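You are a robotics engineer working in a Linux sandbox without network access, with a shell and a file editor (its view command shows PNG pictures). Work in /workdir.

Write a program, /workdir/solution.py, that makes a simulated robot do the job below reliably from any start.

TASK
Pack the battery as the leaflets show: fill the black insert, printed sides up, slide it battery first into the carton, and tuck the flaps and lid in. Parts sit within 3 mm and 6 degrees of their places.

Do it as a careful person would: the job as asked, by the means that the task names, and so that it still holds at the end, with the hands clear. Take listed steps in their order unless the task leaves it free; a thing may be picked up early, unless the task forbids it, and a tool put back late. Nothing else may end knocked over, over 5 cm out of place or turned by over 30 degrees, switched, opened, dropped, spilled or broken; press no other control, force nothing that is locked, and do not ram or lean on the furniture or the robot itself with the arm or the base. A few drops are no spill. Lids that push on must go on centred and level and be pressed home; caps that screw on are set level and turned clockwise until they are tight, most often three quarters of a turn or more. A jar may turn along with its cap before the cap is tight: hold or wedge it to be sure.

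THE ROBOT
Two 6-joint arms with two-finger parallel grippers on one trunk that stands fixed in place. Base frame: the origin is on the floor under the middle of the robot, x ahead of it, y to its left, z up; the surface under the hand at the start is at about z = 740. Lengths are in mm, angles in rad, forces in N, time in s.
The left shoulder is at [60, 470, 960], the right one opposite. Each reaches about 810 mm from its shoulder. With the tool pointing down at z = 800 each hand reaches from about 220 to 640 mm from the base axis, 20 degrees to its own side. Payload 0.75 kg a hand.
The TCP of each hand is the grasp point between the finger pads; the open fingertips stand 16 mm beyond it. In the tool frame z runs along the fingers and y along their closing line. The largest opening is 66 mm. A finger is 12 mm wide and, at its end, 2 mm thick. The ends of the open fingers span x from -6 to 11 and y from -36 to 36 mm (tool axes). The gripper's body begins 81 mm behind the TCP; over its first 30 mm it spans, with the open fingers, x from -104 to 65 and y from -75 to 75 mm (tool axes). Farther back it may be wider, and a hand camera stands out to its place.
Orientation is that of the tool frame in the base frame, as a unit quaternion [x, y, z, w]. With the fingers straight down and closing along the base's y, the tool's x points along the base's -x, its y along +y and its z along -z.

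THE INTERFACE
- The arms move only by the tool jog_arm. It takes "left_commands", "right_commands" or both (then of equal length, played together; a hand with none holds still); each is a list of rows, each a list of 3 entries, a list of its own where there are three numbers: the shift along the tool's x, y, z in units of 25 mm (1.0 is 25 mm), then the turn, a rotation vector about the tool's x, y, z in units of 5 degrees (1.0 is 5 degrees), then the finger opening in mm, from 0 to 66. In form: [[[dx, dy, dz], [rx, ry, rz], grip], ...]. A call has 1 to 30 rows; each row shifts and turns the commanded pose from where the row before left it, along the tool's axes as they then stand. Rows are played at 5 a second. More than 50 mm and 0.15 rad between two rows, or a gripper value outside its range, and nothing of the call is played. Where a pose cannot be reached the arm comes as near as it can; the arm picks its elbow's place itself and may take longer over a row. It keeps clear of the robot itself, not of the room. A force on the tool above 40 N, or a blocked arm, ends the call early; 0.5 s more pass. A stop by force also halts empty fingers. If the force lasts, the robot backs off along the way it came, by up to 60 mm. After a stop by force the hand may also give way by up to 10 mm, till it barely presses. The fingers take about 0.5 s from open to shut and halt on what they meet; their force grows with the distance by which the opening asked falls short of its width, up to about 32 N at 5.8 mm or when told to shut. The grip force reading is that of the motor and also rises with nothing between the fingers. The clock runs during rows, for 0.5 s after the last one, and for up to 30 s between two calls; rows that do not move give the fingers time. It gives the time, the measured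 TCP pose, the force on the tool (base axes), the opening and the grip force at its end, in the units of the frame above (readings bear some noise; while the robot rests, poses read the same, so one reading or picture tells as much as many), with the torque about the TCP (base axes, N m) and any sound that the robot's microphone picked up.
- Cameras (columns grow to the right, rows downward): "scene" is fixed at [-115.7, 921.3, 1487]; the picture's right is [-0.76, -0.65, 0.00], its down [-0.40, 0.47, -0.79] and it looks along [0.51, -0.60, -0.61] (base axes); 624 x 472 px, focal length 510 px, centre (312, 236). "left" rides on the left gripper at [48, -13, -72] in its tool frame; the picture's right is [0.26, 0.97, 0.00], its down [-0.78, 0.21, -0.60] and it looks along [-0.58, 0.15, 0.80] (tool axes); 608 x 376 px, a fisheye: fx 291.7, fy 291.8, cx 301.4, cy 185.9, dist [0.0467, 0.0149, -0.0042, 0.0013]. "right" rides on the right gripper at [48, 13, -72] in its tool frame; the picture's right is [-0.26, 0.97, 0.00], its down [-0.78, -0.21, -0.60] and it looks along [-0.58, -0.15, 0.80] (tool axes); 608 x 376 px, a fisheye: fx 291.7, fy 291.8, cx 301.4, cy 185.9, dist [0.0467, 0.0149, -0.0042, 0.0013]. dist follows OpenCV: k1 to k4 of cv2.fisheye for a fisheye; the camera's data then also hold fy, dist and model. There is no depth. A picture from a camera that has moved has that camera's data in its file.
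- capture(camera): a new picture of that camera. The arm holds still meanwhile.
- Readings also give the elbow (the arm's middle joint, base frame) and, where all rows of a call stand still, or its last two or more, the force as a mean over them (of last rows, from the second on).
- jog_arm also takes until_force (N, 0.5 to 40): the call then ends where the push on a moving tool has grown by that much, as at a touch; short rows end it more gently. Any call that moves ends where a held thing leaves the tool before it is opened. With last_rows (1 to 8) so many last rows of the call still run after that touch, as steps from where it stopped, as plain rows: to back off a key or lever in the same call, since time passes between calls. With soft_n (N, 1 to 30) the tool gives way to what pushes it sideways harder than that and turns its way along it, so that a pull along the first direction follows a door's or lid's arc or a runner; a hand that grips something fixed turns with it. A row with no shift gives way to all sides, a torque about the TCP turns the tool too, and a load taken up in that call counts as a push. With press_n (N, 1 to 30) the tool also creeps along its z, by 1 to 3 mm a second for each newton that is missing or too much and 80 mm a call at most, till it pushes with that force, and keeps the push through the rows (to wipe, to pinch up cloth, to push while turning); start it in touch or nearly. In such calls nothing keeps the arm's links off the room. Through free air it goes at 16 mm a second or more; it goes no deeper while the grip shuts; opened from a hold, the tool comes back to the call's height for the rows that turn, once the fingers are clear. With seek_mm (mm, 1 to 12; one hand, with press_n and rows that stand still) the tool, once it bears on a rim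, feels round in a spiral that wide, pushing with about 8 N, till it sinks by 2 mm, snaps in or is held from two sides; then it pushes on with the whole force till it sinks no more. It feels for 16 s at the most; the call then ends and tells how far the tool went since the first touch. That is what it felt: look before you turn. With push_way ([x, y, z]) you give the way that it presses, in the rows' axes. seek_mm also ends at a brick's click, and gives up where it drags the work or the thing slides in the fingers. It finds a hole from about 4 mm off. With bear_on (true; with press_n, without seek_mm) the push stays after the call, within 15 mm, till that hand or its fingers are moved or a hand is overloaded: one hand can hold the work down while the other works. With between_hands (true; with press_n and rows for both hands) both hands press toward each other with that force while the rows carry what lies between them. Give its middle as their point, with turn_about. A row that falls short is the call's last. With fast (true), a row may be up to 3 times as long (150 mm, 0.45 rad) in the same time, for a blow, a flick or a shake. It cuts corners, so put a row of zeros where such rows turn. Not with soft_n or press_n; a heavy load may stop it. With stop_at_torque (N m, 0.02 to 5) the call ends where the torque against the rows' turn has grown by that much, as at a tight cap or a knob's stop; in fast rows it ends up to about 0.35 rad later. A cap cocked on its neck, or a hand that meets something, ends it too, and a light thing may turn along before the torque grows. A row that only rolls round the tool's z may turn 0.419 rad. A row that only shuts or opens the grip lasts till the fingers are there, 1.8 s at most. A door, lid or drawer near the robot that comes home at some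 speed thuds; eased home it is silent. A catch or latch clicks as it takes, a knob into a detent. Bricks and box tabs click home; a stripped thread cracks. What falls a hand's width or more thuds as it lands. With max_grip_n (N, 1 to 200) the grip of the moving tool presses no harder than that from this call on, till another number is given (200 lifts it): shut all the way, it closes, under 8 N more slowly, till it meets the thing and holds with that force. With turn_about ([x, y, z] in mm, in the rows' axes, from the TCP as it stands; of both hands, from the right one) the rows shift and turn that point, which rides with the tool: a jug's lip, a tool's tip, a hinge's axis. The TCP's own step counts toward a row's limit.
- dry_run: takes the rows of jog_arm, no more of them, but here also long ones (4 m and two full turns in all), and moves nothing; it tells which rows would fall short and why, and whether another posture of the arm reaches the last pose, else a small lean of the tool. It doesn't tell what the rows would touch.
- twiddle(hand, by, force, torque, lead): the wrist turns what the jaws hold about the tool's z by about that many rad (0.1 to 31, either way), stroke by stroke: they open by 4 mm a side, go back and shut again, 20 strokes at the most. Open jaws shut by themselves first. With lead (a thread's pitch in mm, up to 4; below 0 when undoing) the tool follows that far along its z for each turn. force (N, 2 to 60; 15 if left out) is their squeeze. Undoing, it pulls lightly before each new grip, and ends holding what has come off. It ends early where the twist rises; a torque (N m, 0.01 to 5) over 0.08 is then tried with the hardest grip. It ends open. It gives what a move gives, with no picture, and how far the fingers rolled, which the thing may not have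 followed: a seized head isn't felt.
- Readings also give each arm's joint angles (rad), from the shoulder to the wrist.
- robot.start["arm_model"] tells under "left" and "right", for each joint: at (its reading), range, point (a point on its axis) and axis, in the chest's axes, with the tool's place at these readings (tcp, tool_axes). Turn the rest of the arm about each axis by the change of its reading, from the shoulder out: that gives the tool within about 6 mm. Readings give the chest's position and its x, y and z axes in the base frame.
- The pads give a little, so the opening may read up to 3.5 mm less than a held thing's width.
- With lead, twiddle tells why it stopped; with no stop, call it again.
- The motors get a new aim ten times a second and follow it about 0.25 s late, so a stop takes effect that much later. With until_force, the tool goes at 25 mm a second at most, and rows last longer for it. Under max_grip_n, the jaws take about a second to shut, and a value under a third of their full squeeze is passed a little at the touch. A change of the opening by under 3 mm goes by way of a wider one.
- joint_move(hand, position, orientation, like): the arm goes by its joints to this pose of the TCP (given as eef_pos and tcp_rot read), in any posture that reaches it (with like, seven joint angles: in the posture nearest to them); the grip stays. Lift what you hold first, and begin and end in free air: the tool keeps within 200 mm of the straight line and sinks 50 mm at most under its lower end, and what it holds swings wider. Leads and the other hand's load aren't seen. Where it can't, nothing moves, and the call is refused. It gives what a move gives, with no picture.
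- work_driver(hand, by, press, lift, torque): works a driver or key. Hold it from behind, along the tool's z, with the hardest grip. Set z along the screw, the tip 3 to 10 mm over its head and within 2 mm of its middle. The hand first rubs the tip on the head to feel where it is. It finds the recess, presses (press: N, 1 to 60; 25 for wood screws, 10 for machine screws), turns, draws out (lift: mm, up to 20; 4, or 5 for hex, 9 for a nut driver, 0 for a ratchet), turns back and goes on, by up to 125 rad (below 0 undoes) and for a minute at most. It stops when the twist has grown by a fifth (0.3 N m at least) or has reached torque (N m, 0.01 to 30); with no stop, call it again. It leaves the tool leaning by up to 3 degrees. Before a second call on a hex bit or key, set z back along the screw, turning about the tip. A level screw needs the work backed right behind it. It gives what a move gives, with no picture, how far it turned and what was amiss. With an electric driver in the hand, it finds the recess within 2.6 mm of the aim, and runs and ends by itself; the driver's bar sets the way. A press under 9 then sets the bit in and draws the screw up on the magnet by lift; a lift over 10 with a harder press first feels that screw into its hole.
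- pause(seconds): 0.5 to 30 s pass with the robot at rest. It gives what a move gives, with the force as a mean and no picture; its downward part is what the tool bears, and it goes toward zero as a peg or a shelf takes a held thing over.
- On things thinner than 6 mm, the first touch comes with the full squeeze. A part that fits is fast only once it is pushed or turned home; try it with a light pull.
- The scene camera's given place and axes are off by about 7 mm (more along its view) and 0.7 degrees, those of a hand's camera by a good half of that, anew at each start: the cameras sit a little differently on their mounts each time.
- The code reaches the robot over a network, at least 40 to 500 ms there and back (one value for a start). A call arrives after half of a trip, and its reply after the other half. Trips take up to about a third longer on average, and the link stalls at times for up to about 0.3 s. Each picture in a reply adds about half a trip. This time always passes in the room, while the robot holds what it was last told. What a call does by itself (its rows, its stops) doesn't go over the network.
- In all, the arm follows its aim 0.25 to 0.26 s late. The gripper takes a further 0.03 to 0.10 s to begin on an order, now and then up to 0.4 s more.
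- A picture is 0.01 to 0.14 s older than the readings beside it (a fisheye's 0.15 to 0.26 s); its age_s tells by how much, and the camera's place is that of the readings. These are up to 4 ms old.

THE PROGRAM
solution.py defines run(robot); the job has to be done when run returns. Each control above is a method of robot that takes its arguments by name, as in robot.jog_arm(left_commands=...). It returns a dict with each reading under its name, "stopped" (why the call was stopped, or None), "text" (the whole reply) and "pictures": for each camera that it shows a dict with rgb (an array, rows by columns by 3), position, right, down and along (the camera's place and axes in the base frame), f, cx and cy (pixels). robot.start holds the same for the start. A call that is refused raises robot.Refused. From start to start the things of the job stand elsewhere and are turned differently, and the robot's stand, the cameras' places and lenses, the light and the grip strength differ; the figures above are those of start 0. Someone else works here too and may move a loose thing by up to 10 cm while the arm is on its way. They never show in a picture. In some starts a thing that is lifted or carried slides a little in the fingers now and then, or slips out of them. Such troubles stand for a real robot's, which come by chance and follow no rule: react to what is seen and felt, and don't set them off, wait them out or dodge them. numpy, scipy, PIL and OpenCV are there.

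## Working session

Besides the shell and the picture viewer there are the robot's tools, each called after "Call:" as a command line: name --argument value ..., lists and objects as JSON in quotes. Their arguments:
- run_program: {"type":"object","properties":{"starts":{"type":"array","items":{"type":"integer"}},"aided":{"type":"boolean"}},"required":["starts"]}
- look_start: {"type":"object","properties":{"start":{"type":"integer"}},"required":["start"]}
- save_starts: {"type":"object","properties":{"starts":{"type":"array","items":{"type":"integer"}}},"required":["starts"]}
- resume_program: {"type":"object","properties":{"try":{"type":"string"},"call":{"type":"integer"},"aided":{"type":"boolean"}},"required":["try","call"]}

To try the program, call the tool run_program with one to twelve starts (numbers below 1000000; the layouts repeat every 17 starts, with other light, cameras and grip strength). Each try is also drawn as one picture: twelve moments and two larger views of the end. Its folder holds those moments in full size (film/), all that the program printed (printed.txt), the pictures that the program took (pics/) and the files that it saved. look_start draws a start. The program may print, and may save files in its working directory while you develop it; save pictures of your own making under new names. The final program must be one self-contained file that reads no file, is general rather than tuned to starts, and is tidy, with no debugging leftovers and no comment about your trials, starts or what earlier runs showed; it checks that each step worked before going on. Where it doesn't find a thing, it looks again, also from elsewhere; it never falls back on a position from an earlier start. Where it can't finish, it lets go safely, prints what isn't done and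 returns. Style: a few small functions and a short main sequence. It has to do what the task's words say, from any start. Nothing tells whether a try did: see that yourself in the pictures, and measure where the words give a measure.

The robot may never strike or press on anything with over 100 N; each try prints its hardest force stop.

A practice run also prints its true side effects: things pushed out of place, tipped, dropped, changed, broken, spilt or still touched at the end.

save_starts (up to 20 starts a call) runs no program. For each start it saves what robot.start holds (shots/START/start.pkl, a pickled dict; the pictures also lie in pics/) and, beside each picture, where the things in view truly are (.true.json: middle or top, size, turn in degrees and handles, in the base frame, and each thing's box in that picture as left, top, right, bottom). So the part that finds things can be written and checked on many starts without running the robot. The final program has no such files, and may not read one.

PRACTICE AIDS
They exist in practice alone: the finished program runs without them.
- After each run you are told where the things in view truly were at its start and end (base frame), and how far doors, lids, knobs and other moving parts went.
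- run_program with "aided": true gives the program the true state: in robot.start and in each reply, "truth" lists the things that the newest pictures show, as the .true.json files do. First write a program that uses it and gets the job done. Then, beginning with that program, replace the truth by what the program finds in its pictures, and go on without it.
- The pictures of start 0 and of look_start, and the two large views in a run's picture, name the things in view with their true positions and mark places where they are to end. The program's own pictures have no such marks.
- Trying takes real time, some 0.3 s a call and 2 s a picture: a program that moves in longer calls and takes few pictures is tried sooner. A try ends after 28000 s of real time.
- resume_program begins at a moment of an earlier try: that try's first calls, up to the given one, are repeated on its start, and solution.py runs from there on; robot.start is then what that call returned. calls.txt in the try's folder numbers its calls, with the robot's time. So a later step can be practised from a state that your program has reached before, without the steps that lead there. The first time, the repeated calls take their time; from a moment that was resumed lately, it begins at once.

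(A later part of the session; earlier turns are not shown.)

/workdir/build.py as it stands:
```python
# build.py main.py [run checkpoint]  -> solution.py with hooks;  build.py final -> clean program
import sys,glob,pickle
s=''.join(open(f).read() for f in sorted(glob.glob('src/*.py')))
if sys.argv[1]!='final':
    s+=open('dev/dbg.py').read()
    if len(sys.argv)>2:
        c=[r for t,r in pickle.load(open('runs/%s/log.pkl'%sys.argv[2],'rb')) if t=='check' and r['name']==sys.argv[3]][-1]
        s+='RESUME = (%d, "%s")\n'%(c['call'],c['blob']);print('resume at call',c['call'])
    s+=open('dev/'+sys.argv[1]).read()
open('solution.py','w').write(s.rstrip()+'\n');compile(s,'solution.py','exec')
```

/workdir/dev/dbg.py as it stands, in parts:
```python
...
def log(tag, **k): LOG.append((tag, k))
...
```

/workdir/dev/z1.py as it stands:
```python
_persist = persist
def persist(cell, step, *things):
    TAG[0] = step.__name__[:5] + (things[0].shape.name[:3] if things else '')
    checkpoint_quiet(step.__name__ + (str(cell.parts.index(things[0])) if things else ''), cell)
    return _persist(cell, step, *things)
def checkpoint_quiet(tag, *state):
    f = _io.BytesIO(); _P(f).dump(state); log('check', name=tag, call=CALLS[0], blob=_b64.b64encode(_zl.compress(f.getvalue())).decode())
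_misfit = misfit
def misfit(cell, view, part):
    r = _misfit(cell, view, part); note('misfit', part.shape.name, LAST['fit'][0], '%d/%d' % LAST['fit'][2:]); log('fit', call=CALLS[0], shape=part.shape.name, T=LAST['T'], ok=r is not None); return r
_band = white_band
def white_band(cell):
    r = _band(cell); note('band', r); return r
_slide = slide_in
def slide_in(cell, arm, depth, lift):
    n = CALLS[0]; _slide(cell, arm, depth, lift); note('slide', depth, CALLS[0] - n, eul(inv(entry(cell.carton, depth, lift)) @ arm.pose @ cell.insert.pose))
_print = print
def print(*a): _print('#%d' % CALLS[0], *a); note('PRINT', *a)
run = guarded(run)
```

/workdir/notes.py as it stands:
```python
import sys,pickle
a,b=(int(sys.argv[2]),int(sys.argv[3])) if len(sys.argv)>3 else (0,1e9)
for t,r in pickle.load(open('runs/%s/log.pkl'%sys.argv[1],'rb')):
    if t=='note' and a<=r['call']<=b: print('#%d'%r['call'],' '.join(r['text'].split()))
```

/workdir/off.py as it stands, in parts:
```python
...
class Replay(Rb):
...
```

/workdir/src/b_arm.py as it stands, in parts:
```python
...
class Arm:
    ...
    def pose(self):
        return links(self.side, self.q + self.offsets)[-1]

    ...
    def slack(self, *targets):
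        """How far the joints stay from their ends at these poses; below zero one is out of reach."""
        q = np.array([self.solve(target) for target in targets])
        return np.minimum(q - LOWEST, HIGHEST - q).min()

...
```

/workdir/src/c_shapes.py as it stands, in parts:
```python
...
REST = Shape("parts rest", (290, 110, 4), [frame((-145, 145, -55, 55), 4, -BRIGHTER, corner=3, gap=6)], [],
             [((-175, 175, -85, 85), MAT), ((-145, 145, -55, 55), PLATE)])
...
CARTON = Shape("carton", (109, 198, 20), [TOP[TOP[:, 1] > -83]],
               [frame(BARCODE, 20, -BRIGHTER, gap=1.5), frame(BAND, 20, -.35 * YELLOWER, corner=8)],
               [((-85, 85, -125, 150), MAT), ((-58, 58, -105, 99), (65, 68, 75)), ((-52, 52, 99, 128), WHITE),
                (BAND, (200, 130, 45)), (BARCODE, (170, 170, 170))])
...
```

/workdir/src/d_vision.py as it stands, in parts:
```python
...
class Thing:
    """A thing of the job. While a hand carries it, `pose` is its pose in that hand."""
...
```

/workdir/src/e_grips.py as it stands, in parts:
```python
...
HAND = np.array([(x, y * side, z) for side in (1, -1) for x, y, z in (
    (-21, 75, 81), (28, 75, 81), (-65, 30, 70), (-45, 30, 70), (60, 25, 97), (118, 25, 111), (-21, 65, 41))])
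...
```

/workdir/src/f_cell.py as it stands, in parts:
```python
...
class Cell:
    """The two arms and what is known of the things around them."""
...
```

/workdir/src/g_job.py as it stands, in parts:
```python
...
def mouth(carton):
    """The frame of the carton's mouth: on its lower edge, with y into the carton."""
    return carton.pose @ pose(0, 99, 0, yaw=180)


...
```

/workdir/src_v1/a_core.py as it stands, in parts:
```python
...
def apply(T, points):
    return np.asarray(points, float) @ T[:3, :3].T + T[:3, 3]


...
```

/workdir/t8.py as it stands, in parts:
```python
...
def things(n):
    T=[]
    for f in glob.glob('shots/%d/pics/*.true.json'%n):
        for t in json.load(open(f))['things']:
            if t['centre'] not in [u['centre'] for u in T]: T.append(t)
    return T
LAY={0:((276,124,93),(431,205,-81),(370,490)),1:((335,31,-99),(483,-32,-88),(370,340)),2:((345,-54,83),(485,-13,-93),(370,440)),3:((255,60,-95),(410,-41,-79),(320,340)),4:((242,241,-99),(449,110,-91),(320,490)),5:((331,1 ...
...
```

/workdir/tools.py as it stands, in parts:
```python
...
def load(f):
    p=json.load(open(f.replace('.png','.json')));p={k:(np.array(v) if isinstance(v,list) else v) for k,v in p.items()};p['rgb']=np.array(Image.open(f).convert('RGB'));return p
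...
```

View /workdir/v/a.png

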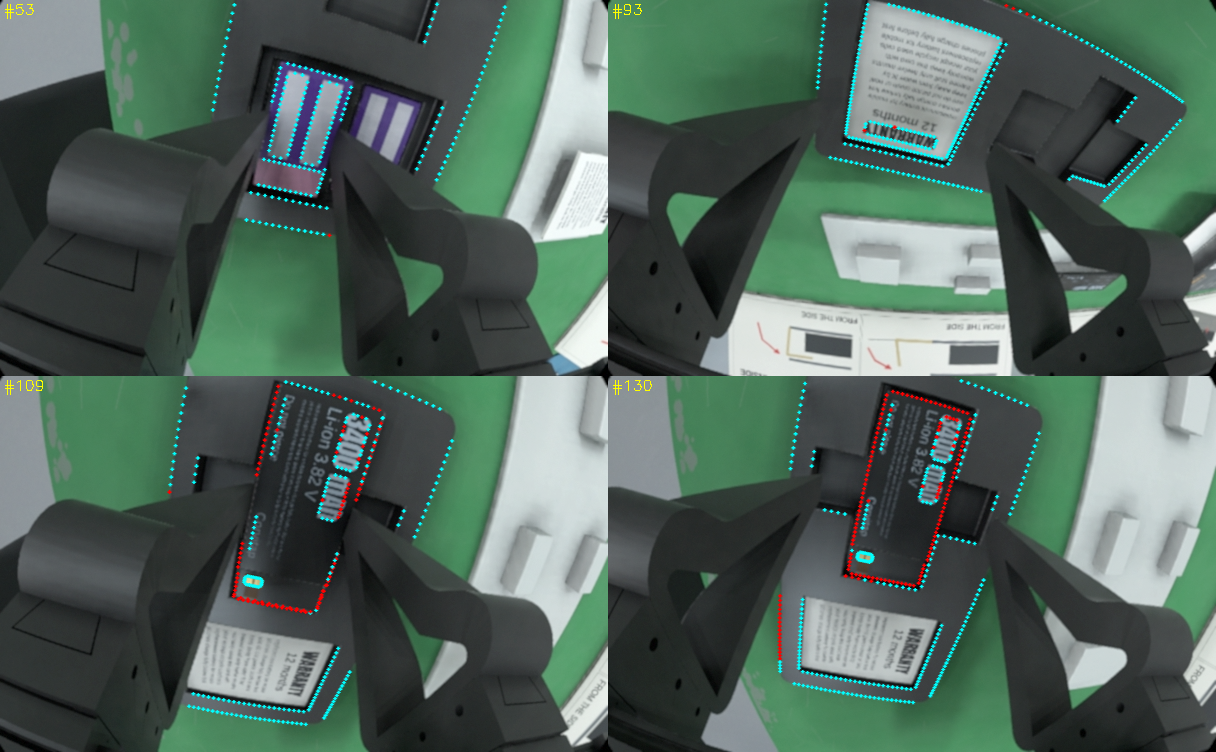

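```bash
cd /workdir; cat > t24.py <<'EOF'
from t8 import *
c=Cell(Replay())
for n,(i,r,k) in LAY.items():
    T=things(n);car=[t for t in T if t['name']=='open battery carton'][0]
    rest=Thing(REST,pose(*r[:2],740,yaw=r[2]));at=mouth(Thing(CARTON,pose(*k,770.5,yaw=180)))
    out=[]
    for roll,off in ((38,29),(45,29),(42,29)):
        f=pose(roll=roll)@pose(0,off,0);H=[at@pose(0,y,z)@f for y,z in ((-40,-8),(-40,35),(7,10))]
        out+=[c.left.slack(*H),min(apply(h,HAND)[:,2].min() for h in H)]
    print(n,car['centre'],car['yaw'],np.array(out))
EOF
python3 t24.py; python3 build.py z1.py
```

```text
0 [370.0, 490.0, 780.0] 180.0 [  0.64 772.64   0.58 766.04   0.61 768.88]
1 [370.0, 340.0, 780.0] 180.0 [  0.4  772.64   0.32 766.04   0.36 768.88]
2 [370.0, 440.0, 780.0] 180.0 [  0.58 772.64   0.51 766.04   0.54 768.88]
3 [320.0, 340.0, 780.0] 180.0 [  0.48 772.64   0.4  766.04   0.44 768.88]
4 [320.0, 490.0, 780.0] 180.0 [  0.72 772.64   0.65 766.04   0.68 768.88]
5 [420.0, 440.0, 780.0] 180.0 [  0.49 772.64   0.42 766.04   0.45 768.88]
6 [320.0, 390.0, 780.0] 180.0 [  0.57 772.64   0.5  766.04   0.53 768.88]
7 [320.0, 490.0, 780.0] 180.0 [  0.72 772.64   0.65 766.04   0.68 768.88]
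8 [370.0, 490.0, 780.0] 180.0 [  0.64 772.64   0.58 766.04   0.61 768.88]
9 [320.0, 340.0, 780.0] 180.0 [  0.48 772.64   0.4  766.04   0.44 768.88]
10 [420.0, 490.0, 780.0] 180.0 [  0.56 772.64   0.49 766.04   0.52 768.88]
11 [470.0, 390.0, 780.0] 180.0 [  0.29 772.64   0.22 766.04   0.25 768.88]
12 [370.0, 440.0, 780.0] 180.0 [  0.58 772.64   0.51 766.04   0.54 768.88]
13 [320.0, 440.0, 780.0] 180.0 [  0.65 772.64   0.58 766.04   0.61 768.88]
14 [320.0, 440.0, 780.0] 180.0 [  0.65 772.64   0.58 766.04   0.61 768.88]
15 [420.0, 490.0, 780.0] 180.0 [  0.56 772.64   0.49 766.04   0.52 768.88]
16 [370.0, 540.0, 780.0] 180.0 [  0.7  772.64   0.64 766.04   0.66 768.88]
```

Call:
run_program --starts '[3,7,8,9,10,11,13,14,15,16]' --aided true

```text
start 3: the program ran to its end; ended at 259 s after 126 calls; force stops 0; side effects: none; picture: runs/031_start3/film.png
truly, at the start (base frame, mm): pocket insert middle [255.0, 60.0, 747.0], turned -95.0 degrees; replacement battery middle [392.0, 47.0, 762.0], turned -79.0 degrees; warranty booklet middle [430.0, -139.0, 761.0], turned -79.0 degrees; adhesive strip pack middle [383.0, -57.0, 761.0], turned -79.0 degrees; adhesive strip pack middle [441.0, -45.0, 761.0], turned -79.0 degrees; open battery carton middle [320.0, 340.0, 780.0], turned 180.0 degrees; dust flap middle [376.0, 232.0, 781.0], turned to 105.0 degrees (shut 0.0, open 150.0); tuck tongue middle [320.0, 216.0, 768.0], turned to 80.0 degrees (shut -20.0, open 90.0); dust flap middle [264.0, 232.0, 781.0], turned to 105.0 degrees (shut 0.0, open 150.0); carton lid middle [320.0, 231.0, 769.0], turned to 100.0 degrees (shut 0.0, open 175.0); parts rest middle [410.0, -41.0, 750.0], turned -79.0 degrees; leaflet middle [672.0, -73.0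, 873.0], turned -90.0 degrees; white cell nest middle [475.0, -438.0, 746.0], turned -90.0 degrees; leaflet middle [655.0, 375.0, 873.0], turned -82.0 degrees; slim sample battery middle [625.0, -447.0, 762.0], turned 0.0 degrees; blue cell nest middle [475.0, -523.0, 746.0], turned -90.0 degrees
truly, at the end (base frame, mm): pocket insert middle [287.0, -24.0, 747.0], turned -78.0 degrees; replacement battery middle [392.0, 47.0, 762.0], turned -79.0 degrees; warranty booklet middle [430.0, -139.0, 761.0], turned -79.0 degrees; adhesive strip pack middle [383.0, -57.0, 761.0], turned -79.0 degrees; adhesive strip pack middle [317.0, -69.0, 747.0], turned -77.0 degrees; open battery carton middle [320.0, 340.0, 780.0], turned 180.0 degrees; white cell nest middle [475.0, -438.0, 746.0], turned -90.0 degrees; dust flap middle [376.0, 232.0, 781.0], turned to 105.0 degrees (shut 0.0, open 150.0); dust flap middle [264.0, 232.0, 781.0], turned to 105.0 degrees (shut 0.0, open 150.0); carton lid middle [320.0, 231.0, 769.0], turned to 100.0 degrees (shut 0.0, open 175.0); blue cell nest middle [475.0, -523.0, 746.0], turned -90.0 degrees; tuck tongue middle [320.0, 216.0, 768.0], turned to 80.0 degrees (shut -20.0, open 90.0); yellow cell nest middle [475.0, -608.0, 746.0], turned -90.0 degrees; leaflet middle [655.0, 375.0, 873.0], turned -82.0 degrees; slim sample battery middle [625.0, -447.0, 762.0], turned 0.0 degrees; short sample battery middle [625.0, -525.0, 762.0], turned 0.0 degrees
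truly, parts that move: dust flap turns from 0 (shut) to 150 (open) degrees: 105 at the start, 105 to 105 on the way, 105 at the end; tuck tongue turns from -20 (shut) to 90 (open) degrees: 80 at the start, 80 to 80 on the way, 80 at the end; dust flap turns from 0 (shut) to 150 (open) degrees: 105 at the start, 105 to 105 on the way, 105 at the end; carton lid turns from 0 (shut) to 175 (open) degrees: 100 at the start, 100 to 100 on the way, 100 at the end; dust flap turns from 0 (shut) to 150 (open) degrees: 105 at the start, 105 to 105 on the way, 105 at the end
#56 jog_arm stopped in row 11 (right hand): the held thing left the tool; the commanded []
#56 Trying again: the arm was stopped: stopped in row 11 (right hand): the held thing left the tool; the commanded pose is now the measured one
#77 Trying again: the hand has met something
#92 Trying again: the hand has met something
#107 Trying again: the hand has met something
#122 Not finished: the hand has met something

start 7: the program ran to its end; ended at 503 s after 206 calls; force stops 0; side effects: none; picture: runs/031_start7/film.png
truly, at the start (base frame, mm): pocket insert middle [237.0, 213.0, 747.0], turned -111.0 degrees; replacement battery middle [449.0, 155.0, 762.0], turned -88.0 degrees; warranty booklet middle [457.0, -35.0, 761.0], turned -88.0 degrees; adhesive strip pack middle [423.0, 53.0, 761.0], turned -88.0 degrees; adhesive strip pack middle [483.0, 56.0, 761.0], turned -88.0 degrees; open battery carton middle [320.0, 490.0, 780.0], turned 180.0 degrees; dust flap middle [376.0, 382.0, 781.0], turned to 105.0 degrees (shut 0.0, open 150.0); parts rest middle [452.0, 65.0, 750.0], turned -88.0 degrees; leaflet middle [549.0, 523.0, 873.0], turned -97.0 degrees; carton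 lid middle [320.0, 381.0, 769.0], turned to 100.0 degrees (shut 0.0, open 175.0); tuck tongue middle [320.0, 366.0, 768.0], turned to 80.0 degrees (shut -20.0, open 90.0); dust flap middle [264.0, 382.0, 781.0], turned to 105.0 degrees (shut 0.0, open 150.0); leaflet middle [656.0, 64.0, 873.0], turned -86.0 degrees; white cell nest middle [475.0, -288.0, 746.0], turned -90.0 degrees; blue cell nest middle [475.0, -373.0, 746.0], turned -90.0 degrees; slim sample battery middle [625.0, -297.0, 762.0], turned 0.0 degrees
truly, at the end (base frame, mm): open battery carton middle [320.0, 490.0, 780.0], turned -180.0 degrees; tuck tongue middle [320.0, 393.0, 788.0], turned to -7.7 degrees (shut -20.0, open 90.0); carton lid middle [320.0, 388.0, 780.0], turned to 11.9 degrees (shut 0.0, open 175.0); leaflet middle [549.0, 523.0, 873.0], turned -97.0 degrees; yellow cell nest middle [475.0, -458.0, 746.0], turned -90.0 degrees; blue cell nest middle [475.0, -373.0, 746.0], turned -90.0 degrees; white cell nest middle [475.0, -288.0, 746.0], turned -90.0 degrees; long sample battery middle [625.0, -453.0, 762.0], turned 0.0 degrees; short sample battery middle [625.0, -375.0, 762.0], turned 0.0 degrees; cell rest middle [625.0, -375.0, 750.0], turned -90.0 degrees; slim sample battery middle [625.0, -297.0, 762.0], turned 0.0 degrees
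truly, parts that move: dust flap turns from 0 (shut) to 150 (open) degrees: 105 at the start, -0 to 105 on the way, 5.8 at the end; carton lid turns from 0 (shut) to 175 (open) degrees: 100 at the start, -0 to 100.1 on the way, 11.9 at the end; tuck tongue turns from -20 (shut) to 90 (open) degrees: 80 at the start, -25 to 80 on the way, -7.7 at the end; dust flap turns from 0 (shut) to 150 (open) degrees: 105 at the start, -0 to 105 on the way, 5.8 at the end; dust flap turns from 0 (shut) to 150 (open) degrees: 105 at the start, 105 to 105 on the way, 105 at the end
#203 The battery is packed.

start 8: the program ran to its end; ended at 253 s after 124 calls; force stops 0; side effects: none; picture: runs/031_start8/film.png
truly, at the start (base frame, mm): pocket insert middle [302.0, 167.0, 747.0], turned -88.0 degrees; replacement battery middle [444.0, 164.0, 762.0], turned -84.0 degrees; warranty booklet middle [463.0, -25.0, 761.0], turned -84.0 degrees; adhesive strip pack middle [424.0, 61.0, 761.0], turned -84.0 degrees; adhesive strip pack middle [484.0, 68.0, 761.0], turned -84.0 degrees; open battery carton middle [370.0, 490.0, 780.0], turned 180.0 degrees; dust flap middle [426.0, 382.0, 781.0], turned to 105.0 degrees (shut 0.0, open 150.0); carton lid middle [370.0, 381.0, 769.0], turned to 100.0 degrees (shut 0.0, open 175.0); tuck tongue middle [370.0, 366.0, 768.0], turned to 80.0 degrees (shut -20.0, open 90.0); dust flap middle [314.0, 382.0, 781.0], turned to 105.0 degrees (shut 0.0, open 150.0); leaflet middle [646.0, 530.0, 873.0], turned -86.0 degrees; parts rest middle [453.0, 75.0, 750.0], turned -84.0 degrees; white cell nest middle [525.0, -288.0, 746.0], turned -90.0 degrees
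truly, at the end (base frame, mm): pocket insert middle [333.0, 67.0, 747.0], turned -85.0 degrees; replacement battery middle [444.0, 164.0, 762.0], turned -84.0 degrees; warranty booklet middle [463.0, -25.0, 761.0], turned -84.0 degrees; adhesive strip pack middle [424.0, 61.0, 761.0], turned -84.0 degrees; adhesive strip pack middle [484.0, 68.0, 761.0], turned -84.0 degrees; open battery carton middle [370.0, 490.0, 780.0], turned 180.0 degrees; dust flap middle [314.0, 382.0, 781.0], turned to 105.0 degrees (shut 0.0, open 150.0); carton lid middle [370.0, 381.0, 769.0], turned to 100.0 degrees (shut 0.0, open 175.0); tuck tongue middle [370.0, 366.0, 768.0], turned to 80.0 degrees (shut -20.0, open 90.0); yellow cell nest middle [525.0, -458.0, 746.0], turned -90.0 degrees; blue cell nest middle [525.0, -373.0, 746.0], turned -90.0 degrees; white cell nest middle [525.0, -288.0, 746.0], turned -90.0 degrees; leaflet middle [646.0, 530.0, 873.0], turned -86.0 degrees; long sample battery middle [675.0, -453.0, 762.0], turned 0.0 degrees; short sample battery middle [675.0, -375.0, 762.0], turned 0.0 degrees; cell rest middle [675.0, -375.0, 750.0], turned -90.0 degrees
truly, parts that move: dust flap turns from 0 (shut) to 150 (open) degrees: 105 at the start, 105 to 105 on the way, 105 at the end; carton lid turns from 0 (shut) to 175 (open) degrees: 100 at the start, 100 to 100 on the way, 100 at the end; tuck tongue turns from -20 (shut) to 90 (open) degrees: 80 at the start, 80 to 80 on the way, 80 at the end; dust flap turns from 0 (shut) to 150 (open) degrees: 105 at the start, 105 to 105 on the way, 105 at the end; dust flap turns from 0 (shut) to 150 (open) degrees: 105 at the start, 105 to 105 on the way, 105 at the end
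#31 jog_arm stopped in row 15 (left hand): the held thing left the tool; the commanded  []
#31 Trying again: the arm was stopped: stopped in row 15 (left hand): the held thing left the tool; the commanded pose is now the measured one
#49 Trying again: the hand has met something
#64 Trying again: the hand has met something
#83 Trying again: the strip pack has slipped from the fingers
#100 Trying again: the hand has met something
#119 Not finished: the strip pack has slipped from the fingers

start 9: the program ran to its end; ended at 490 s after 218 calls; force stops 0; side effects: none; picture: runs/031_start9/film.png
truly, at the start (base frame, mm): pocket insert middle [248.0, -57.0, 747.0], turned -103.0 degrees; replacement battery middle [434.0, 79.0, 762.0], turned -95.0 degrees; warranty booklet middle [417.0, -110.0, 761.0], turned -95.0 degrees; adhesive strip pack middle [395.0, -18.0, 761.0], turned -95.0 degrees; adhesive strip pack middle [455.0, -23.0, 761.0], turned -95.0 degrees; open battery carton middle [320.0, 340.0, 780.0], turned 180.0 degrees; dust flap middle [376.0, 232.0, 781.0], turned to 105.0 degrees (shut 0.0, open 150.0); tuck tongue middle [320.0, 216.0, 768.0], turned to 80.0 degrees (shut -20.0, open 90.0); carton lid middle [320.0, 231.0, 769.0], turned to 100.0 degrees (shut 0.0, open 175.0); dust flap middle [264.0, 232.0, 781.0], turned to 105.0 degrees (shut 0.0, open 150.0); parts rest middle [426.0, -10.0, 750.0], turned -95.0 degrees; leaflet middle [650.0, -89.0, 873.0], turned -89.0 degrees; white cell nest middle [475.0, -438.0, 746.0], turned -90.0 degrees; leaflet middle [629.0, 370.0, 873.0], turned -90.0 degrees; blue cell nest middle [475.0, -523.0, 746.0], turned -90.0 degrees
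truly, at the end (base frame, mm): open battery carton middle [320.0, 340.0, 780.0], turned 180.0 degrees; tuck tongue middle [320.0, 244.0, 788.0], turned to -7.3 degrees (shut -20.0, open 90.0); white cell nest middle [475.0, -438.0, 746.0], turned -90.0 degrees; carton lid middle [320.0, 238.0, 780.0], turned to 11.4 degrees (shut 0.0, open 175.0); blue cell nest middle [475.0, -523.0, 746.0], turned -90.0 degrees; yellow cell nest middle [475.0, -608.0, 746.0], turned -90.0 degrees; leaflet middle [629.0, 370.0, 873.0], turned -90.0 degrees; slim sample battery middle [625.0, -447.0, 762.0], turned 0.0 degrees; short sample battery middle [625.0, -525.0, 762.0], turned 0.0 degrees; cell rest middle [625.0, -525.0, 750.0], turned -90.0 degrees; long sample battery middle [625.0, -603.0, 762.0], turned 0.0 degrees; folded red t-shirt middle [370.0, 798.0, 769.0], turned -89.0 degrees; folded grey t-shirt middle [366.0, 788.0, 749.0], turned -91.0 degrees
truly, parts that move: dust flap turns from 0 (shut) to 150 (open) degrees: 105 at the start, 5.7 to 105 on the way, 5.7 at the end; tuck tongue turns from -20 (shut) to 90 (open) degrees: 80 at the start, -25 to 80 on the way, -7.3 at the end; carton lid turns from 0 (shut) to 175 (open) degrees: 100 at the start, -0 to 100.1 on the way, 11.4 at the end; dust flap turns from 0 (shut) to 150 (open) degrees: 105 at the start, -0 to 105 on the way, 5.7 at the end; dust flap turns from 0 (shut) to 150 (open) degrees: 105 at the start, 105 to 105 on the way, 105 at the end; dust flap turns from 0 (shut) to 150 (open) degrees: -0 at the start, -0 to 43.4 on the way, 43.4 at the end; dust flap turns from 0 (shut) to 150 (open) degrees: 1.7 at the start, 1.7 to 1.7 on the way, 1.7 at the end; dust flap turns from 0 (shut) to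 150 (open) degrees: 1.7 at the start, 1.7 to 1.7 on the way, 1.7 at the end
#215 The battery is packed.

start 10: the program ran to its end; ended at 217 s after 110 calls; force stops 0; side effects: none; picture: runs/031_start10/film.png
truly, at the start (base frame, mm): pocket insert middle [338.0, 189.0, 747.0], turned -79.0 degrees; replacement battery middle [542.0, 271.0, 762.0], turned -105.0 degrees; warranty booklet middle [493.0, 87.0, 761.0], turned -105.0 degrees; adhesive strip pack middle [487.0, 182.0, 761.0], turned -105.0 degrees; adhesive strip pack middle [545.0, 166.0, 761.0], turned -105.0 degrees; open battery carton middle [420.0, 490.0, 780.0], turned 180.0 degrees; dust flap middle [364.0, 382.0, 781.0], turned to 105.0 degrees (shut 0.0, open 150.0); tuck tongue middle [420.0, 366.0, 768.0], turned to 80.0 degrees (shut -20.0, open 90.0); carton lid middle [420.0, 381.0, 769.0], turned to 100.0 degrees (shut 0.0, open 175.0); dust flap middle [476.0, 382.0, 781.0], turned to 105.0 degrees (shut 0.0, open 150.0); parts rest middle [519.0, 184.0, 750.0], turned -105.0 degrees; white cell nest middle [575.0, -288.0, 746.0], turned -90.0 degrees; leaflet middle [745.0, 72.0, 873.0], turned -93.0 degrees
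truly, at the end (base frame, mm): pocket insert middle [338.0, 189.0, 747.0], turned -79.0 degrees; replacement battery middle [542.0, 271.0, 762.0], turned -105.0 degrees; warranty booklet middle [493.0, 87.0, 761.0], turned -105.0 degrees; adhesive strip pack middle [487.0, 182.0, 761.0], turned -105.0 degrees; adhesive strip pack middle [544.0, 168.0, 761.0], turned -104.0 degrees; open battery carton middle [420.0, 490.0, 780.0], turned 180.0 degrees; dust flap middle [364.0, 382.0, 781.0], turned to 105.0 degrees (shut 0.0, open 150.0); carton lid middle [420.0, 381.0, 769.0], turned to 100.0 degrees (shut 0.0, open 175.0); tuck tongue middle [420.0, 366.0, 768.0], turned to 80.0 degrees (shut -20.0, open 90.0); yellow cell nest middle [575.0, -458.0, 746.0], turned -90.0 degrees; blue cell nest middle [575.0, -373.0, 746.0], turned -90.0 degrees; white cell nest middle [575.0, -288.0, 746.0], turned -90.0 degrees; parts rest middle [519.0, 184.0, 750.0], turned -105.0 degrees
truly, parts that move: dust flap turns from 0 (shut) to 150 (open) degrees: 105 at the start, 105 to 105 on the way, 105 at the end; tuck tongue turns from -20 (shut) to 90 (open) degrees: 80 at the start, 80 to 80 on the way, 80 at the end; carton lid turns from 0 (shut) to 175 (open) degrees: 100 at the start, 100 to 100 on the way, 100 at the end; dust flap turns from 0 (shut) to 150 (open) degrees: 105 at the start, 105 to 105 on the way, 105 at the end; dust flap turns from 0 (shut) to 150 (open) degrees: 105 at the start, 105 to 105 on the way, 105 at the end
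#39 jog_arm stopped in row 6 (left hand): the held thing left the tool; the commanded p []
#39 Trying again: the arm was stopped: stopped in row 6 (left hand): the held thing left the tool; the commanded pose is now the measured one
#56 Trying again: the hand has met something
#74 Trying again: the strip pack has slipped from the fingers
#91 Trying again: the hand has met something
#106 Not finished: the hand has met something

start 11: the program ran to its end; ended at 671 s after 347 calls; force stops 0; side effects: none; picture: runs/031_start11/film.png
truly, at the start (base frame, mm): pocket insert middle [389.0, -64.0, 747.0], turned 91.0 degrees; replacement battery middle [568.0, 184.0, 762.0], turned -96.0 degrees; warranty booklet middle [548.0, -5.0, 761.0], turned -96.0 degrees; adhesive strip pack middle [528.0, 88.0, 761.0], turned -96.0 degrees; adhesive strip pack middle [587.0, 81.0, 761.0], turned -96.0 degrees; open battery carton middle [470.0, 390.0, 780.0], turned 180.0 degrees; dust flap middle [414.0, 282.0, 781.0], turned to 105.0 degrees (shut 0.0, open 150.0); tuck tongue middle [470.0, 266.0, 768.0], turned to 80.0 degrees (shut -20.0, open 90.0); carton lid middle [470.0, 281.0, 769.0], turned to 100.0 degrees (shut 0.0, open 175.0); dust flap middle [526.0, 282.0, 781.0], turned to 105.0 degrees (shut 0.0, open 150.0); parts rest middle [559.0, 94.0, 750.0], turned -96.0 degrees
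truly, at the end (base frame, mm): pocket insert middle [400.0, 17.0, 747.0], turned -94.0 degrees; replacement battery middle [402.0, 56.0, 749.0], turned -94.0 degrees; warranty booklet middle [395.0, -34.0, 749.0], turned -94.0 degrees; open battery carton middle [470.0, 390.0, 780.0], turned 180.0 degrees; dust flap middle [414.0, 282.0, 781.0], turned to 105.0 degrees (shut 0.0, open 150.0); carton lid middle [470.0, 281.0, 769.0], turned to 100.0 degrees (shut 0.0, open 175.0); tuck tongue middle [470.0, 266.0, 768.0], turned to 80.0 degrees (shut -20.0, open 90.0); dust flap middle [526.0, 282.0, 781.0], turned to 105.0 degrees (shut 0.0, open 150.0); white cell nest middle [625.0, -388.0, 746.0], turned -90.0 degrees; blue cell nest middle [625.0, -473.0, 746.0], turned -90.0 degrees; yellow cell nest middle [625.0, -558.0, 746.0], turned -90.0 degrees
truly, parts that move: dust flap turns from 0 (shut) to 150 (open) degrees: 105 at the start, 105 to 105 on the way, 105 at the end; tuck tongue turns from -20 (shut) to 90 (open) degrees: 80 at the start, 80 to 80 on the way, 80 at the end; carton lid turns from 0 (shut) to 175 (open) degrees: 100 at the start, 100 to 100 on the way, 100 at the end; dust flap turns from 0 (shut) to 150 (open) degrees: 105 at the start, 105 to 105 on the way, 105 at the end; dust flap turns from 0 (shut) to 150 (open) degrees: 105 at the start, 105 to 105 on the way, 105 at the end
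#215 Trying again: the insert has turned in the fingers
#241 Trying again: the insert has turned in the fingers
#277 Trying again: the insert has turned in the fingers
#310 Trying again: the insert has turned in the fingers
#337 Not finished: the insert has turned in the fingers

start 13: the program ran to its end; ended at 312 s after 110 calls; force stops 0; side effects: none; picture: runs/031_start13/film.png
truly, at the start (base frame, mm): pocket insert middle [227.0, 86.0, 747.0], turned -74.0 degrees; replacement battery middle [412.0, 129.0, 762.0], turned -99.0 degrees; warranty booklet middle [383.0, -59.0, 761.0], turned -99.0 degrees; adhesive strip pack middle [367.0, 34.0, 761.0], turned -99.0 degrees; adhesive strip pack middle [427.0, 25.0, 761.0], turned -99.0 degrees; open battery carton middle [320.0, 440.0, 780.0], turned 180.0 degrees; dust flap middle [376.0, 332.0, 781.0], turned to 105.0 degrees (shut 0.0, open 150.0); tuck tongue middle [320.0, 316.0, 768.0], turned to 80.0 degrees (shut -20.0, open 90.0); carton lid middle [320.0, 331.0, 769.0], turned to 100.0 degrees (shut 0.0, open 175.0); dust flap middle [264.0, 332.0, 781.0], turned to 105.0 degrees (shut 0.0, open 150.0); parts rest middle [399.0, 40.0, 750.0], turned -99.0 degrees; leaflet middle [649.0, 14.0, 873.0], turned -92.0 degrees; white cell nest middle [475.0, -338.0, 746.0], turned -90.0 degrees; leaflet middle [653.0, 476.0, 873.0], turned -88.0 degrees
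truly, at the end (base frame, mm): pocket insert middle [227.0, 86.0, 747.0], turned -74.0 degrees; replacement battery middle [412.0, 129.0, 762.0], turned -99.0 degrees; warranty booklet middle [383.0, -59.0, 761.0], turned -99.0 degrees; adhesive strip pack middle [367.0, 34.0, 761.0], turned -99.0 degrees; adhesive strip pack middle [427.0, 25.0, 761.0], turned -99.0 degrees; open battery carton middle [320.0, 440.0, 780.0], turned 180.0 degrees; carton lid middle [320.0, 331.0, 769.0], turned to 100.0 degrees (shut 0.0, open 175.0); tuck tongue middle [320.0, 316.0, 768.0], turned to 80.0 degrees (shut -20.0, open 90.0); blue cell nest middle [475.0, -423.0, 746.0], turned -90.0 degrees; yellow cell nest middle [475.0, -508.0, 746.0], turned -90.0 degrees; white cell nest middle [475.0, -338.0, 746.0], turned -90.0 degrees; leaflet middle [653.0, 476.0, 873.0], turned -88.0 degrees; short sample battery middle [625.0, -425.0, 762.0], turned 0.0 degrees; long sample battery middle [625.0, -503.0, 762.0], turned 0.0 degrees; slim sample battery middle [625.0, -347.0, 762.0], turned 0.0 degrees; cell rest middle [625.0, -425.0, 750.0], turned -90.0 degrees
truly, parts that move: dust flap turns from 0 (shut) to 150 (open) degrees: 105 at the start, 105 to 105 on the way, 105 at the end; tuck tongue turns from -20 (shut) to 90 (open) degrees: 80 at the start, 80 to 80 on the way, 80 at the end; carton lid turns from 0 (shut) to 175 (open) degrees: 100 at the start, 100 to 100 on the way, 100 at the end; dust flap turns from 0 (shut) to 150 (open) degrees: 105 at the start, 105 to 105 on the way, 105 at the end; dust flap turns from 0 (shut) to 150 (open) degrees: 105 at the start, 105 to 105 on the way, 105 at the end
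#22 Trying again: the insert is not where it was
#56 Trying again: the insert is not where it was
#61 Trying again: the insert is not where it was
#91 Trying again: the insert is not where it was
#106 Not finished: the insert is not where it was

start 14: the program ran to its end; ended at 722 s after 286 calls; force stops 0; side effects: none; picture: runs/031_start14/film.png
truly, at the start (base frame, mm): pocket insert middle [332.0, 37.0, 747.0], turned 90.0 degrees; replacement battery middle [459.0, 208.0, 762.0], turned -88.0 degrees; warranty booklet middle [467.0, 19.0, 761.0], turned -88.0 degrees; adhesive strip pack middle [433.0, 107.0, 761.0], turned -88.0 degrees; adhesive strip pack middle [493.0, 110.0, 761.0], turned -88.0 degrees; open battery carton middle [320.0, 440.0, 780.0], turned 180.0 degrees; dust flap middle [376.0, 332.0, 781.0], turned to 105.0 degrees (shut 0.0, open 150.0); carton lid middle [320.0, 331.0, 769.0], turned to 100.0 degrees (shut 0.0, open 175.0); tuck tongue middle [320.0, 316.0, 768.0], turned to 80.0 degrees (shut -20.0, open 90.0); white cell nest middle [475.0, -338.0, 746.0], turned -90.0 degrees; parts rest middle [463.0, 118.0, 750.0], turned -88.0 degrees; leaflet middle [666.0, 482.0, 873.0], turned -97.0 degrees; blue cell nest middle [475.0, -423.0, 746.0], turned -90.0 degrees; leaflet middle [676.0, 15.0, 873.0], turned -85.0 degrees; slim sample battery middle [625.0, -347.0, 762.0], turned 0.0 degrees; short sample battery middle [625.0, -425.0, 762.0], turned 0.0 degrees
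truly, at the end (base frame, mm): pocket insert middle [342.0, 115.0, 747.0], turned -87.0 degrees; replacement battery middle [339.0, 168.0, 753.0], turned -86.0 degrees; warranty booklet middle [345.0, 75.0, 754.0], turned -87.0 degrees; adhesive strip pack middle [327.0, 71.0, 750.0], turned -88.0 degrees; adhesive strip pack middle [363.0, 70.0, 747.0], turned -87.0 degrees; open battery carton middle [320.0, 440.0, 780.0], turned 180.0 degrees; dust flap middle [264.0, 332.0, 781.0], turned to 105.0 degrees (shut 0.0, open 150.0); carton lid middle [320.0, 331.0, 769.0], turned to 100.0 degrees (shut 0.0, open 175.0); tuck tongue middle [320.0, 316.0, 768.0], turned to 80.0 degrees (shut -20.0, open 90.0); blue cell nest middle [475.0, -423.0, 746.0], turned -90.0 degrees; yellow cell nest middle [475.0, -508.0, 746.0], turned -90.0 degrees; white cell nest middle [475.0, -338.0, 746.0], turned -90.0 degrees; short sample battery middle [625.0, -425.0, 762.0], turned 0.0 degrees; long sample battery middle [625.0, -503.0, 762.0], turned 0.0 degrees; slim sample battery middle [625.0, -347.0, 762.0], turned 0.0 degrees; leaflet middle [666.0, 482.0, 873.0], turned -97.0 degrees
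truly, parts that move: dust flap turns from 0 (shut) to 150 (open) degrees: 105 at the start, 105 to 105 on the way, 105 at the end; carton lid turns from 0 (shut) to 175 (open) degrees: 100 at the start, 100 to 100 on the way, 100 at the end; tuck tongue turns from -20 (shut) to 90 (open) degrees: 80 at the start, 80 to 80 on the way, 80 at the end; dust flap turns from 0 (shut) to 150 (open) degrees: 105 at the start, 105 to 105 on the way, 105 at the end; dust flap turns from 0 (shut) to 150 (open) degrees: 105 at the start, 105 to 105 on the way, 105 at the end
#96 Trying again: the insert is not where it was
#124 Trying again: the insert is not where it was
#215 Trying again: the insert is not where it was
#235 jog_arm stopped in row 7 (left hand): the held thing left the tool; the commanded p []
#235 Trying again: the arm was stopped: stopped in row 7 (left hand): the held thing left the tool; the commanded pose is now the measured one
#260 Trying again: the hand has met something
#270 Trying again: the insert is not where it was
#283 Not finished: the insert is not where it was

start 15: the program ran to its end; ended at 218 s after 101 calls; force stops 0; side effects: none; picture: runs/031_start15/film.png
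truly, at the start (base frame, mm): pocket insert middle [353.0, 66.0, 747.0], turned 75.0 degrees; replacement battery middle [530.0, 178.0, 762.0], turned -85.0 degrees; warranty booklet middle [547.0, -11.0, 761.0], turned -85.0 degrees; adhesive strip pack middle [509.0, 76.0, 761.0], turned -85.0 degrees; adhesive strip pack middle [569.0, 81.0, 761.0], turned -85.0 degrees; open battery carton middle [420.0, 490.0, 780.0], turned 180.0 degrees; dust flap middle [364.0, 382.0, 781.0], turned to 105.0 degrees (shut 0.0, open 150.0); tuck tongue middle [420.0, 366.0, 768.0], turned to 80.0 degrees (shut -20.0, open 90.0); carton lid middle [420.0, 381.0, 769.0], turned to 100.0 degrees (shut 0.0, open 175.0); dust flap middle [476.0, 382.0, 781.0], turned to 105.0 degrees (shut 0.0, open 150.0); parts rest middle [538.0, 88.0, 750.0], turned -85.0 degrees; white cell nest middle [575.0, -288.0, 746.0], turned -90.0 degrees; blue cell nest middle [575.0, -373.0, 746.0], turned -90.0 degrees; leaflet middle [729.0, 72.0, 873.0], turned -88.0 degrees
truly, at the end (base frame, mm): pocket insert middle [420.0, 73.0, 747.0], turned -85.0 degrees; replacement battery middle [530.0, 178.0, 762.0], turned -85.0 degrees; warranty booklet middle [547.0, -11.0, 761.0], turned -85.0 degrees; adhesive strip pack middle [407.0, 22.0, 745.0], turned -86.0 degrees; adhesive strip pack middle [442.0, 25.0, 745.0], turned -84.0 degrees; open battery carton middle [420.0, 490.0, 780.0], turned 180.0 degrees; dust flap middle [364.0, 382.0, 781.0], turned to 105.0 degrees (shut 0.0, open 150.0); carton lid middle [420.0, 381.0, 769.0], turned to 100.0 degrees (shut 0.0, open 175.0); tuck tongue middle [420.0, 366.0, 768.0], turned to 80.0 degrees (shut -20.0, open 90.0); dust flap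 middle [476.0, 382.0, 781.0], turned to 105.0 degrees (shut 0.0, open 150.0); yellow cell nest middle [575.0, -458.0, 746.0], turned -90.0 degrees; blue cell nest middle [575.0, -373.0, 746.0], turned -90.0 degrees; white cell nest middle [575.0, -288.0, 746.0], turned -90.0 degrees; leaflet middle [689.0, 530.0, 873.0], turned -87.0 degrees
truly, parts that move: dust flap turns from 0 (shut) to 150 (open) degrees: 105 at the start, 105 to 105 on the way, 105 at the end; tuck tongue turns from -20 (shut) to 90 (open) degrees: 80 at the start, 80 to 80 on the way, 80 at the end; carton lid turns from 0 (shut) to 175 (open) degrees: 100 at the start, 100 to 100 on the way, 100 at the end; dust flap turns from 0 (shut) to 150 (open) degrees: 105 at the start, 105 to 105 on the way, 105 at the end
#90 Trying again: a place is out of the arm's reach
#92 Trying again: a place is out of the arm's reach
#94 Trying again: a place is out of the arm's reach
#96 Trying again: a place is out of the arm's reach
#98 Not finished: a place is out of the arm's reach

start 16: the program ran to its end; ended at 423 s after 213 calls; force stops 0; side effects: none; picture: runs/031_start16/film.png
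truly, at the start (base frame, mm): pocket insert middle [281.0, 132.0, 747.0], turned -71.0 degrees; replacement battery middle [488.0, 283.0, 762.0], turned -85.0 degrees; warranty booklet middle [506.0, 94.0, 761.0], turned -85.0 degrees; adhesive strip pack middle [468.0, 181.0, 761.0], turned -85.0 degrees; adhesive strip pack middle [528.0, 186.0, 761.0], turned -85.0 degrees; open battery carton middle [370.0, 540.0, 780.0], turned 180.0 degrees; dust flap middle [426.0, 432.0, 781.0], turned to 105.0 degrees (shut 0.0, open 150.0); tuck tongue middle [370.0, 416.0, 768.0], turned to 80.0 degrees (shut -20.0, open 90.0); carton lid middle [370.0, 431.0, 769.0], turned to 100.0 degrees (shut 0.0, open 175.0); dust flap middle [314.0, 432.0, 781.0], turned to 105.0 degrees (shut 0.0, open 150.0); parts rest middle [497.0, 194.0, 750.0], turned -85.0 degrees; leaflet middle [645.0, 576.0, 873.0], turned -87.0 degrees; leaflet middle [699.0, 118.0, 873.0], turned -85.0 degrees
truly, at the end (base frame, mm): open battery carton middle [370.0, 540.0, 780.0], turned 180.0 degrees; tuck tongue middle [370.0, 444.0, 788.0], turned to -7.3 degrees (shut -20.0, open 90.0); carton lid middle [370.0, 438.0, 780.0], turned to 11.3 degrees (shut 0.0, open 175.0); yellow cell nest middle [525.0, -408.0, 746.0], turned -90.0 degrees; blue cell nest middle [525.0, -323.0, 746.0], turned -90.0 degrees; white cell nest middle [525.0, -238.0, 746.0], turned -90.0 degrees; leaflet middle [645.0, 576.0, 873.0], turned -87.0 degrees; parts rest middle [497.0, 194.0, 750.0], turned -85.0 degrees; long sample battery middle [675.0, -403.0, 762.0], turned 0.0 degrees; short sample battery middle [675.0, -325.0, 762.0], turned 0.0 degrees; cell rest middle [675.0, -325.0, 750.0], turned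 -90.0 degrees
truly, parts that move: dust flap turns from 0 (shut) to 150 (open) degrees: 105 at the start, -0 to 105 on the way, 5.6 at the end; tuck tongue turns from -20 (shut) to 90 (open) degrees: 80 at the start, -25 to 80 on the way, -7.3 at the end; carton lid turns from 0 (shut) to 175 (open) degrees: 100 at the start, -0 to 100.1 on the way, 11.3 at the end; dust flap turns from 0 (shut) to 150 (open) degrees: 105 at the start, 105 to 105 on the way, 105 at the end; dust flap turns from 0 (shut) to 150 (open) degrees: 105 at the start, -0 to 105 on the way, 5.6 at the end
#143 Trying again: the insert has turned in the fingers
#210 The battery is packed.
```

```bash
cd /workdir; cat > fl.py <<'EOF'
import sys,pickle,numpy as np
np.set_printoptions(precision=1,suppress=True,linewidth=200)
for t,r in pickle.load(open('runs/%s/log.pkl'%sys.argv[1],'rb')):
    if t=='follow' and int(sys.argv[2])<=r['call']<=int(sys.argv[3]): print(r['call'],r['side'][0],r['n'],'miss',(r['path'][-1]-r['q'])*1000,'trim',r['trim'][0]*1000)
EOF
python3 fl.py 031_start10 34 56; python3 notes.py 031_start10 36 75 | grep -v 'parts rest\|carton'
```

```text
34 l 1 miss [ 1.   6.3 -6.7 -1.7  4.6  0.3] trim [ 1.  -0.9 -1.1  0.2  1.7 -0.7]
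35 l 1 miss [ 1.  -0.7 -2.7  0.3 -3.4  0.3] trim [ 1.2  0.3 -2.4  0.2  2.6 -0.7]
36 l 1 miss [ 1.   4.3 -4.7  0.3  6.6  0.3] trim [ 1.4  0.2 -2.9  0.3  1.9 -0.7]
39 l 3 miss [ 0.   2.6  0.3 -1.2 -4.3 -0.2] trim [ 1.6  1.1 -3.9  0.3  3.2 -0.7]
41 l 13 miss [ 0.  21.6 11.   1.7 -2.2 -0.5] trim [ 1.6  1.1 -3.9  0.3  3.2 -0.7]
44 l 5 miss [-3.9 16.8 15.  -0.8 -2.5  3.1] trim [ 1.6  3.1 -1.9  0.6  2.8 -0.8]
46 l 7 miss [ 0.2 19.7  2.6 -0.1  3.   5.5] trim [ 0.8  5.   0.1  0.5  2.3 -0.2]
48 l 7 miss [  1.5   9.3  13.6   0.4 -10.1   2.4] trim [0.8 5.  0.6 0.5 2.9 0.9]
49 l 1 miss [ 1.5  5.3 13.6  0.4 -8.1  2.4] trim [1.1 5.  2.6 0.5 0.9 1.4]
50 l 1 miss [ 1.5  5.3 11.6  0.4 -1.1  0.4] trim [ 1.4  5.   4.6  0.5 -0.8  1.9]
51 l 1 miss [ -0.5   4.3  13.6  -1.6 -10.1   0.4] trim [ 1.7  5.   5.   0.5 -1.   1.9]
52 l 1 miss [-0.5  5.3 11.6 -1.6 -5.1  0.4] trim [ 1.6  5.   5.   0.5 -3.   1.9]
53 l 1 miss [-0.5  7.3  4.6  0.4  5.9  0.4] trim [ 1.6  5.   5.   0.2 -4.   1.9]
54 l 1 miss [-0.5  7.3 -5.4  3.4  8.9 -1.6] trim [ 1.6  5.   5.   0.3 -2.8  1.9]
55 l 1 miss [-0.5  7.3 -2.4 -1.6  0.9 -2.6] trim [ 1.6  5.   3.9  0.3 -1.   1.9]
56 l 1 miss [-0.5  7.3  4.6  0.4  3.9 -2.6] trim [ 1.6  5.   3.5 -0.  -0.8  1.4]
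#37 settle 9 [-0.4 -0.03 1.07] [-0.07 -0.09 -0.08]
#38 fingers (20, 10) w 25.4 [-0.39 0.18 -0.01] F 8.6
#39 PRINT jog_arm stopped in row 6 (left hand): the held thing left the tool; the commanded p []
#39 PRINT Trying again: the arm was stopped: stopped in row 6 (left hand): the held thing left the tool; the commanded pose is now the measured one
#42 fingers (66,) w 65.8 [-0.17 0.08 0.29] F 0.1
#43 track l insert True 1.00 239/239 [-6.63 1.78 4.7 -0.82 0.55 0.45]
#43 track l strip pack True 1.00 146/146 [ 0.03 0.01 0.26 -0.13 0.11 0. ]
#43 track l strip pack True 1.00 146/146 [-0.01 -0.01 -0.04 -0.15 0.05 0.01]
#45 track l strip pack True 1.00 146/146 [-0.87 -0.46 -0.86 -0.3 0.16 0.13]
#47 track l strip pack True 1.00 146/146 [ 0.54 0.28 -1.04 -0.37 -0.75 0.05]
#56 PRINT Trying again: the hand has met something
#58 fingers (66,) w 65.8 [-0.38 0.2 -0.03] F 0.1
#60 track l strip pack True 1.00 146/146 [ 0.35 -0.07 1.06 0.39 0.09 -0.03]
#62 track l strip pack True 1.00 146/146 [ 0.45 0.13 -0.32 -0.53 -0.72 0. ]
#71 settle 8 [-0.74 0.36 1.64] [-0.13 0.02 0.05]
#72 fingers (20, 10) w 19.8 [2.55 0.05 1.19] F 0.1
#74 hold strip pack w 19.8 1.00 146/146 [ 0.45 0.13 -0.32 -0.53 -0.72 0. ] vs grip [ 0.95 -0. -2.82 -0.73 0.12 -0.28]
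#74 PRINT Trying again: the strip pack has slipped from the fingers
```

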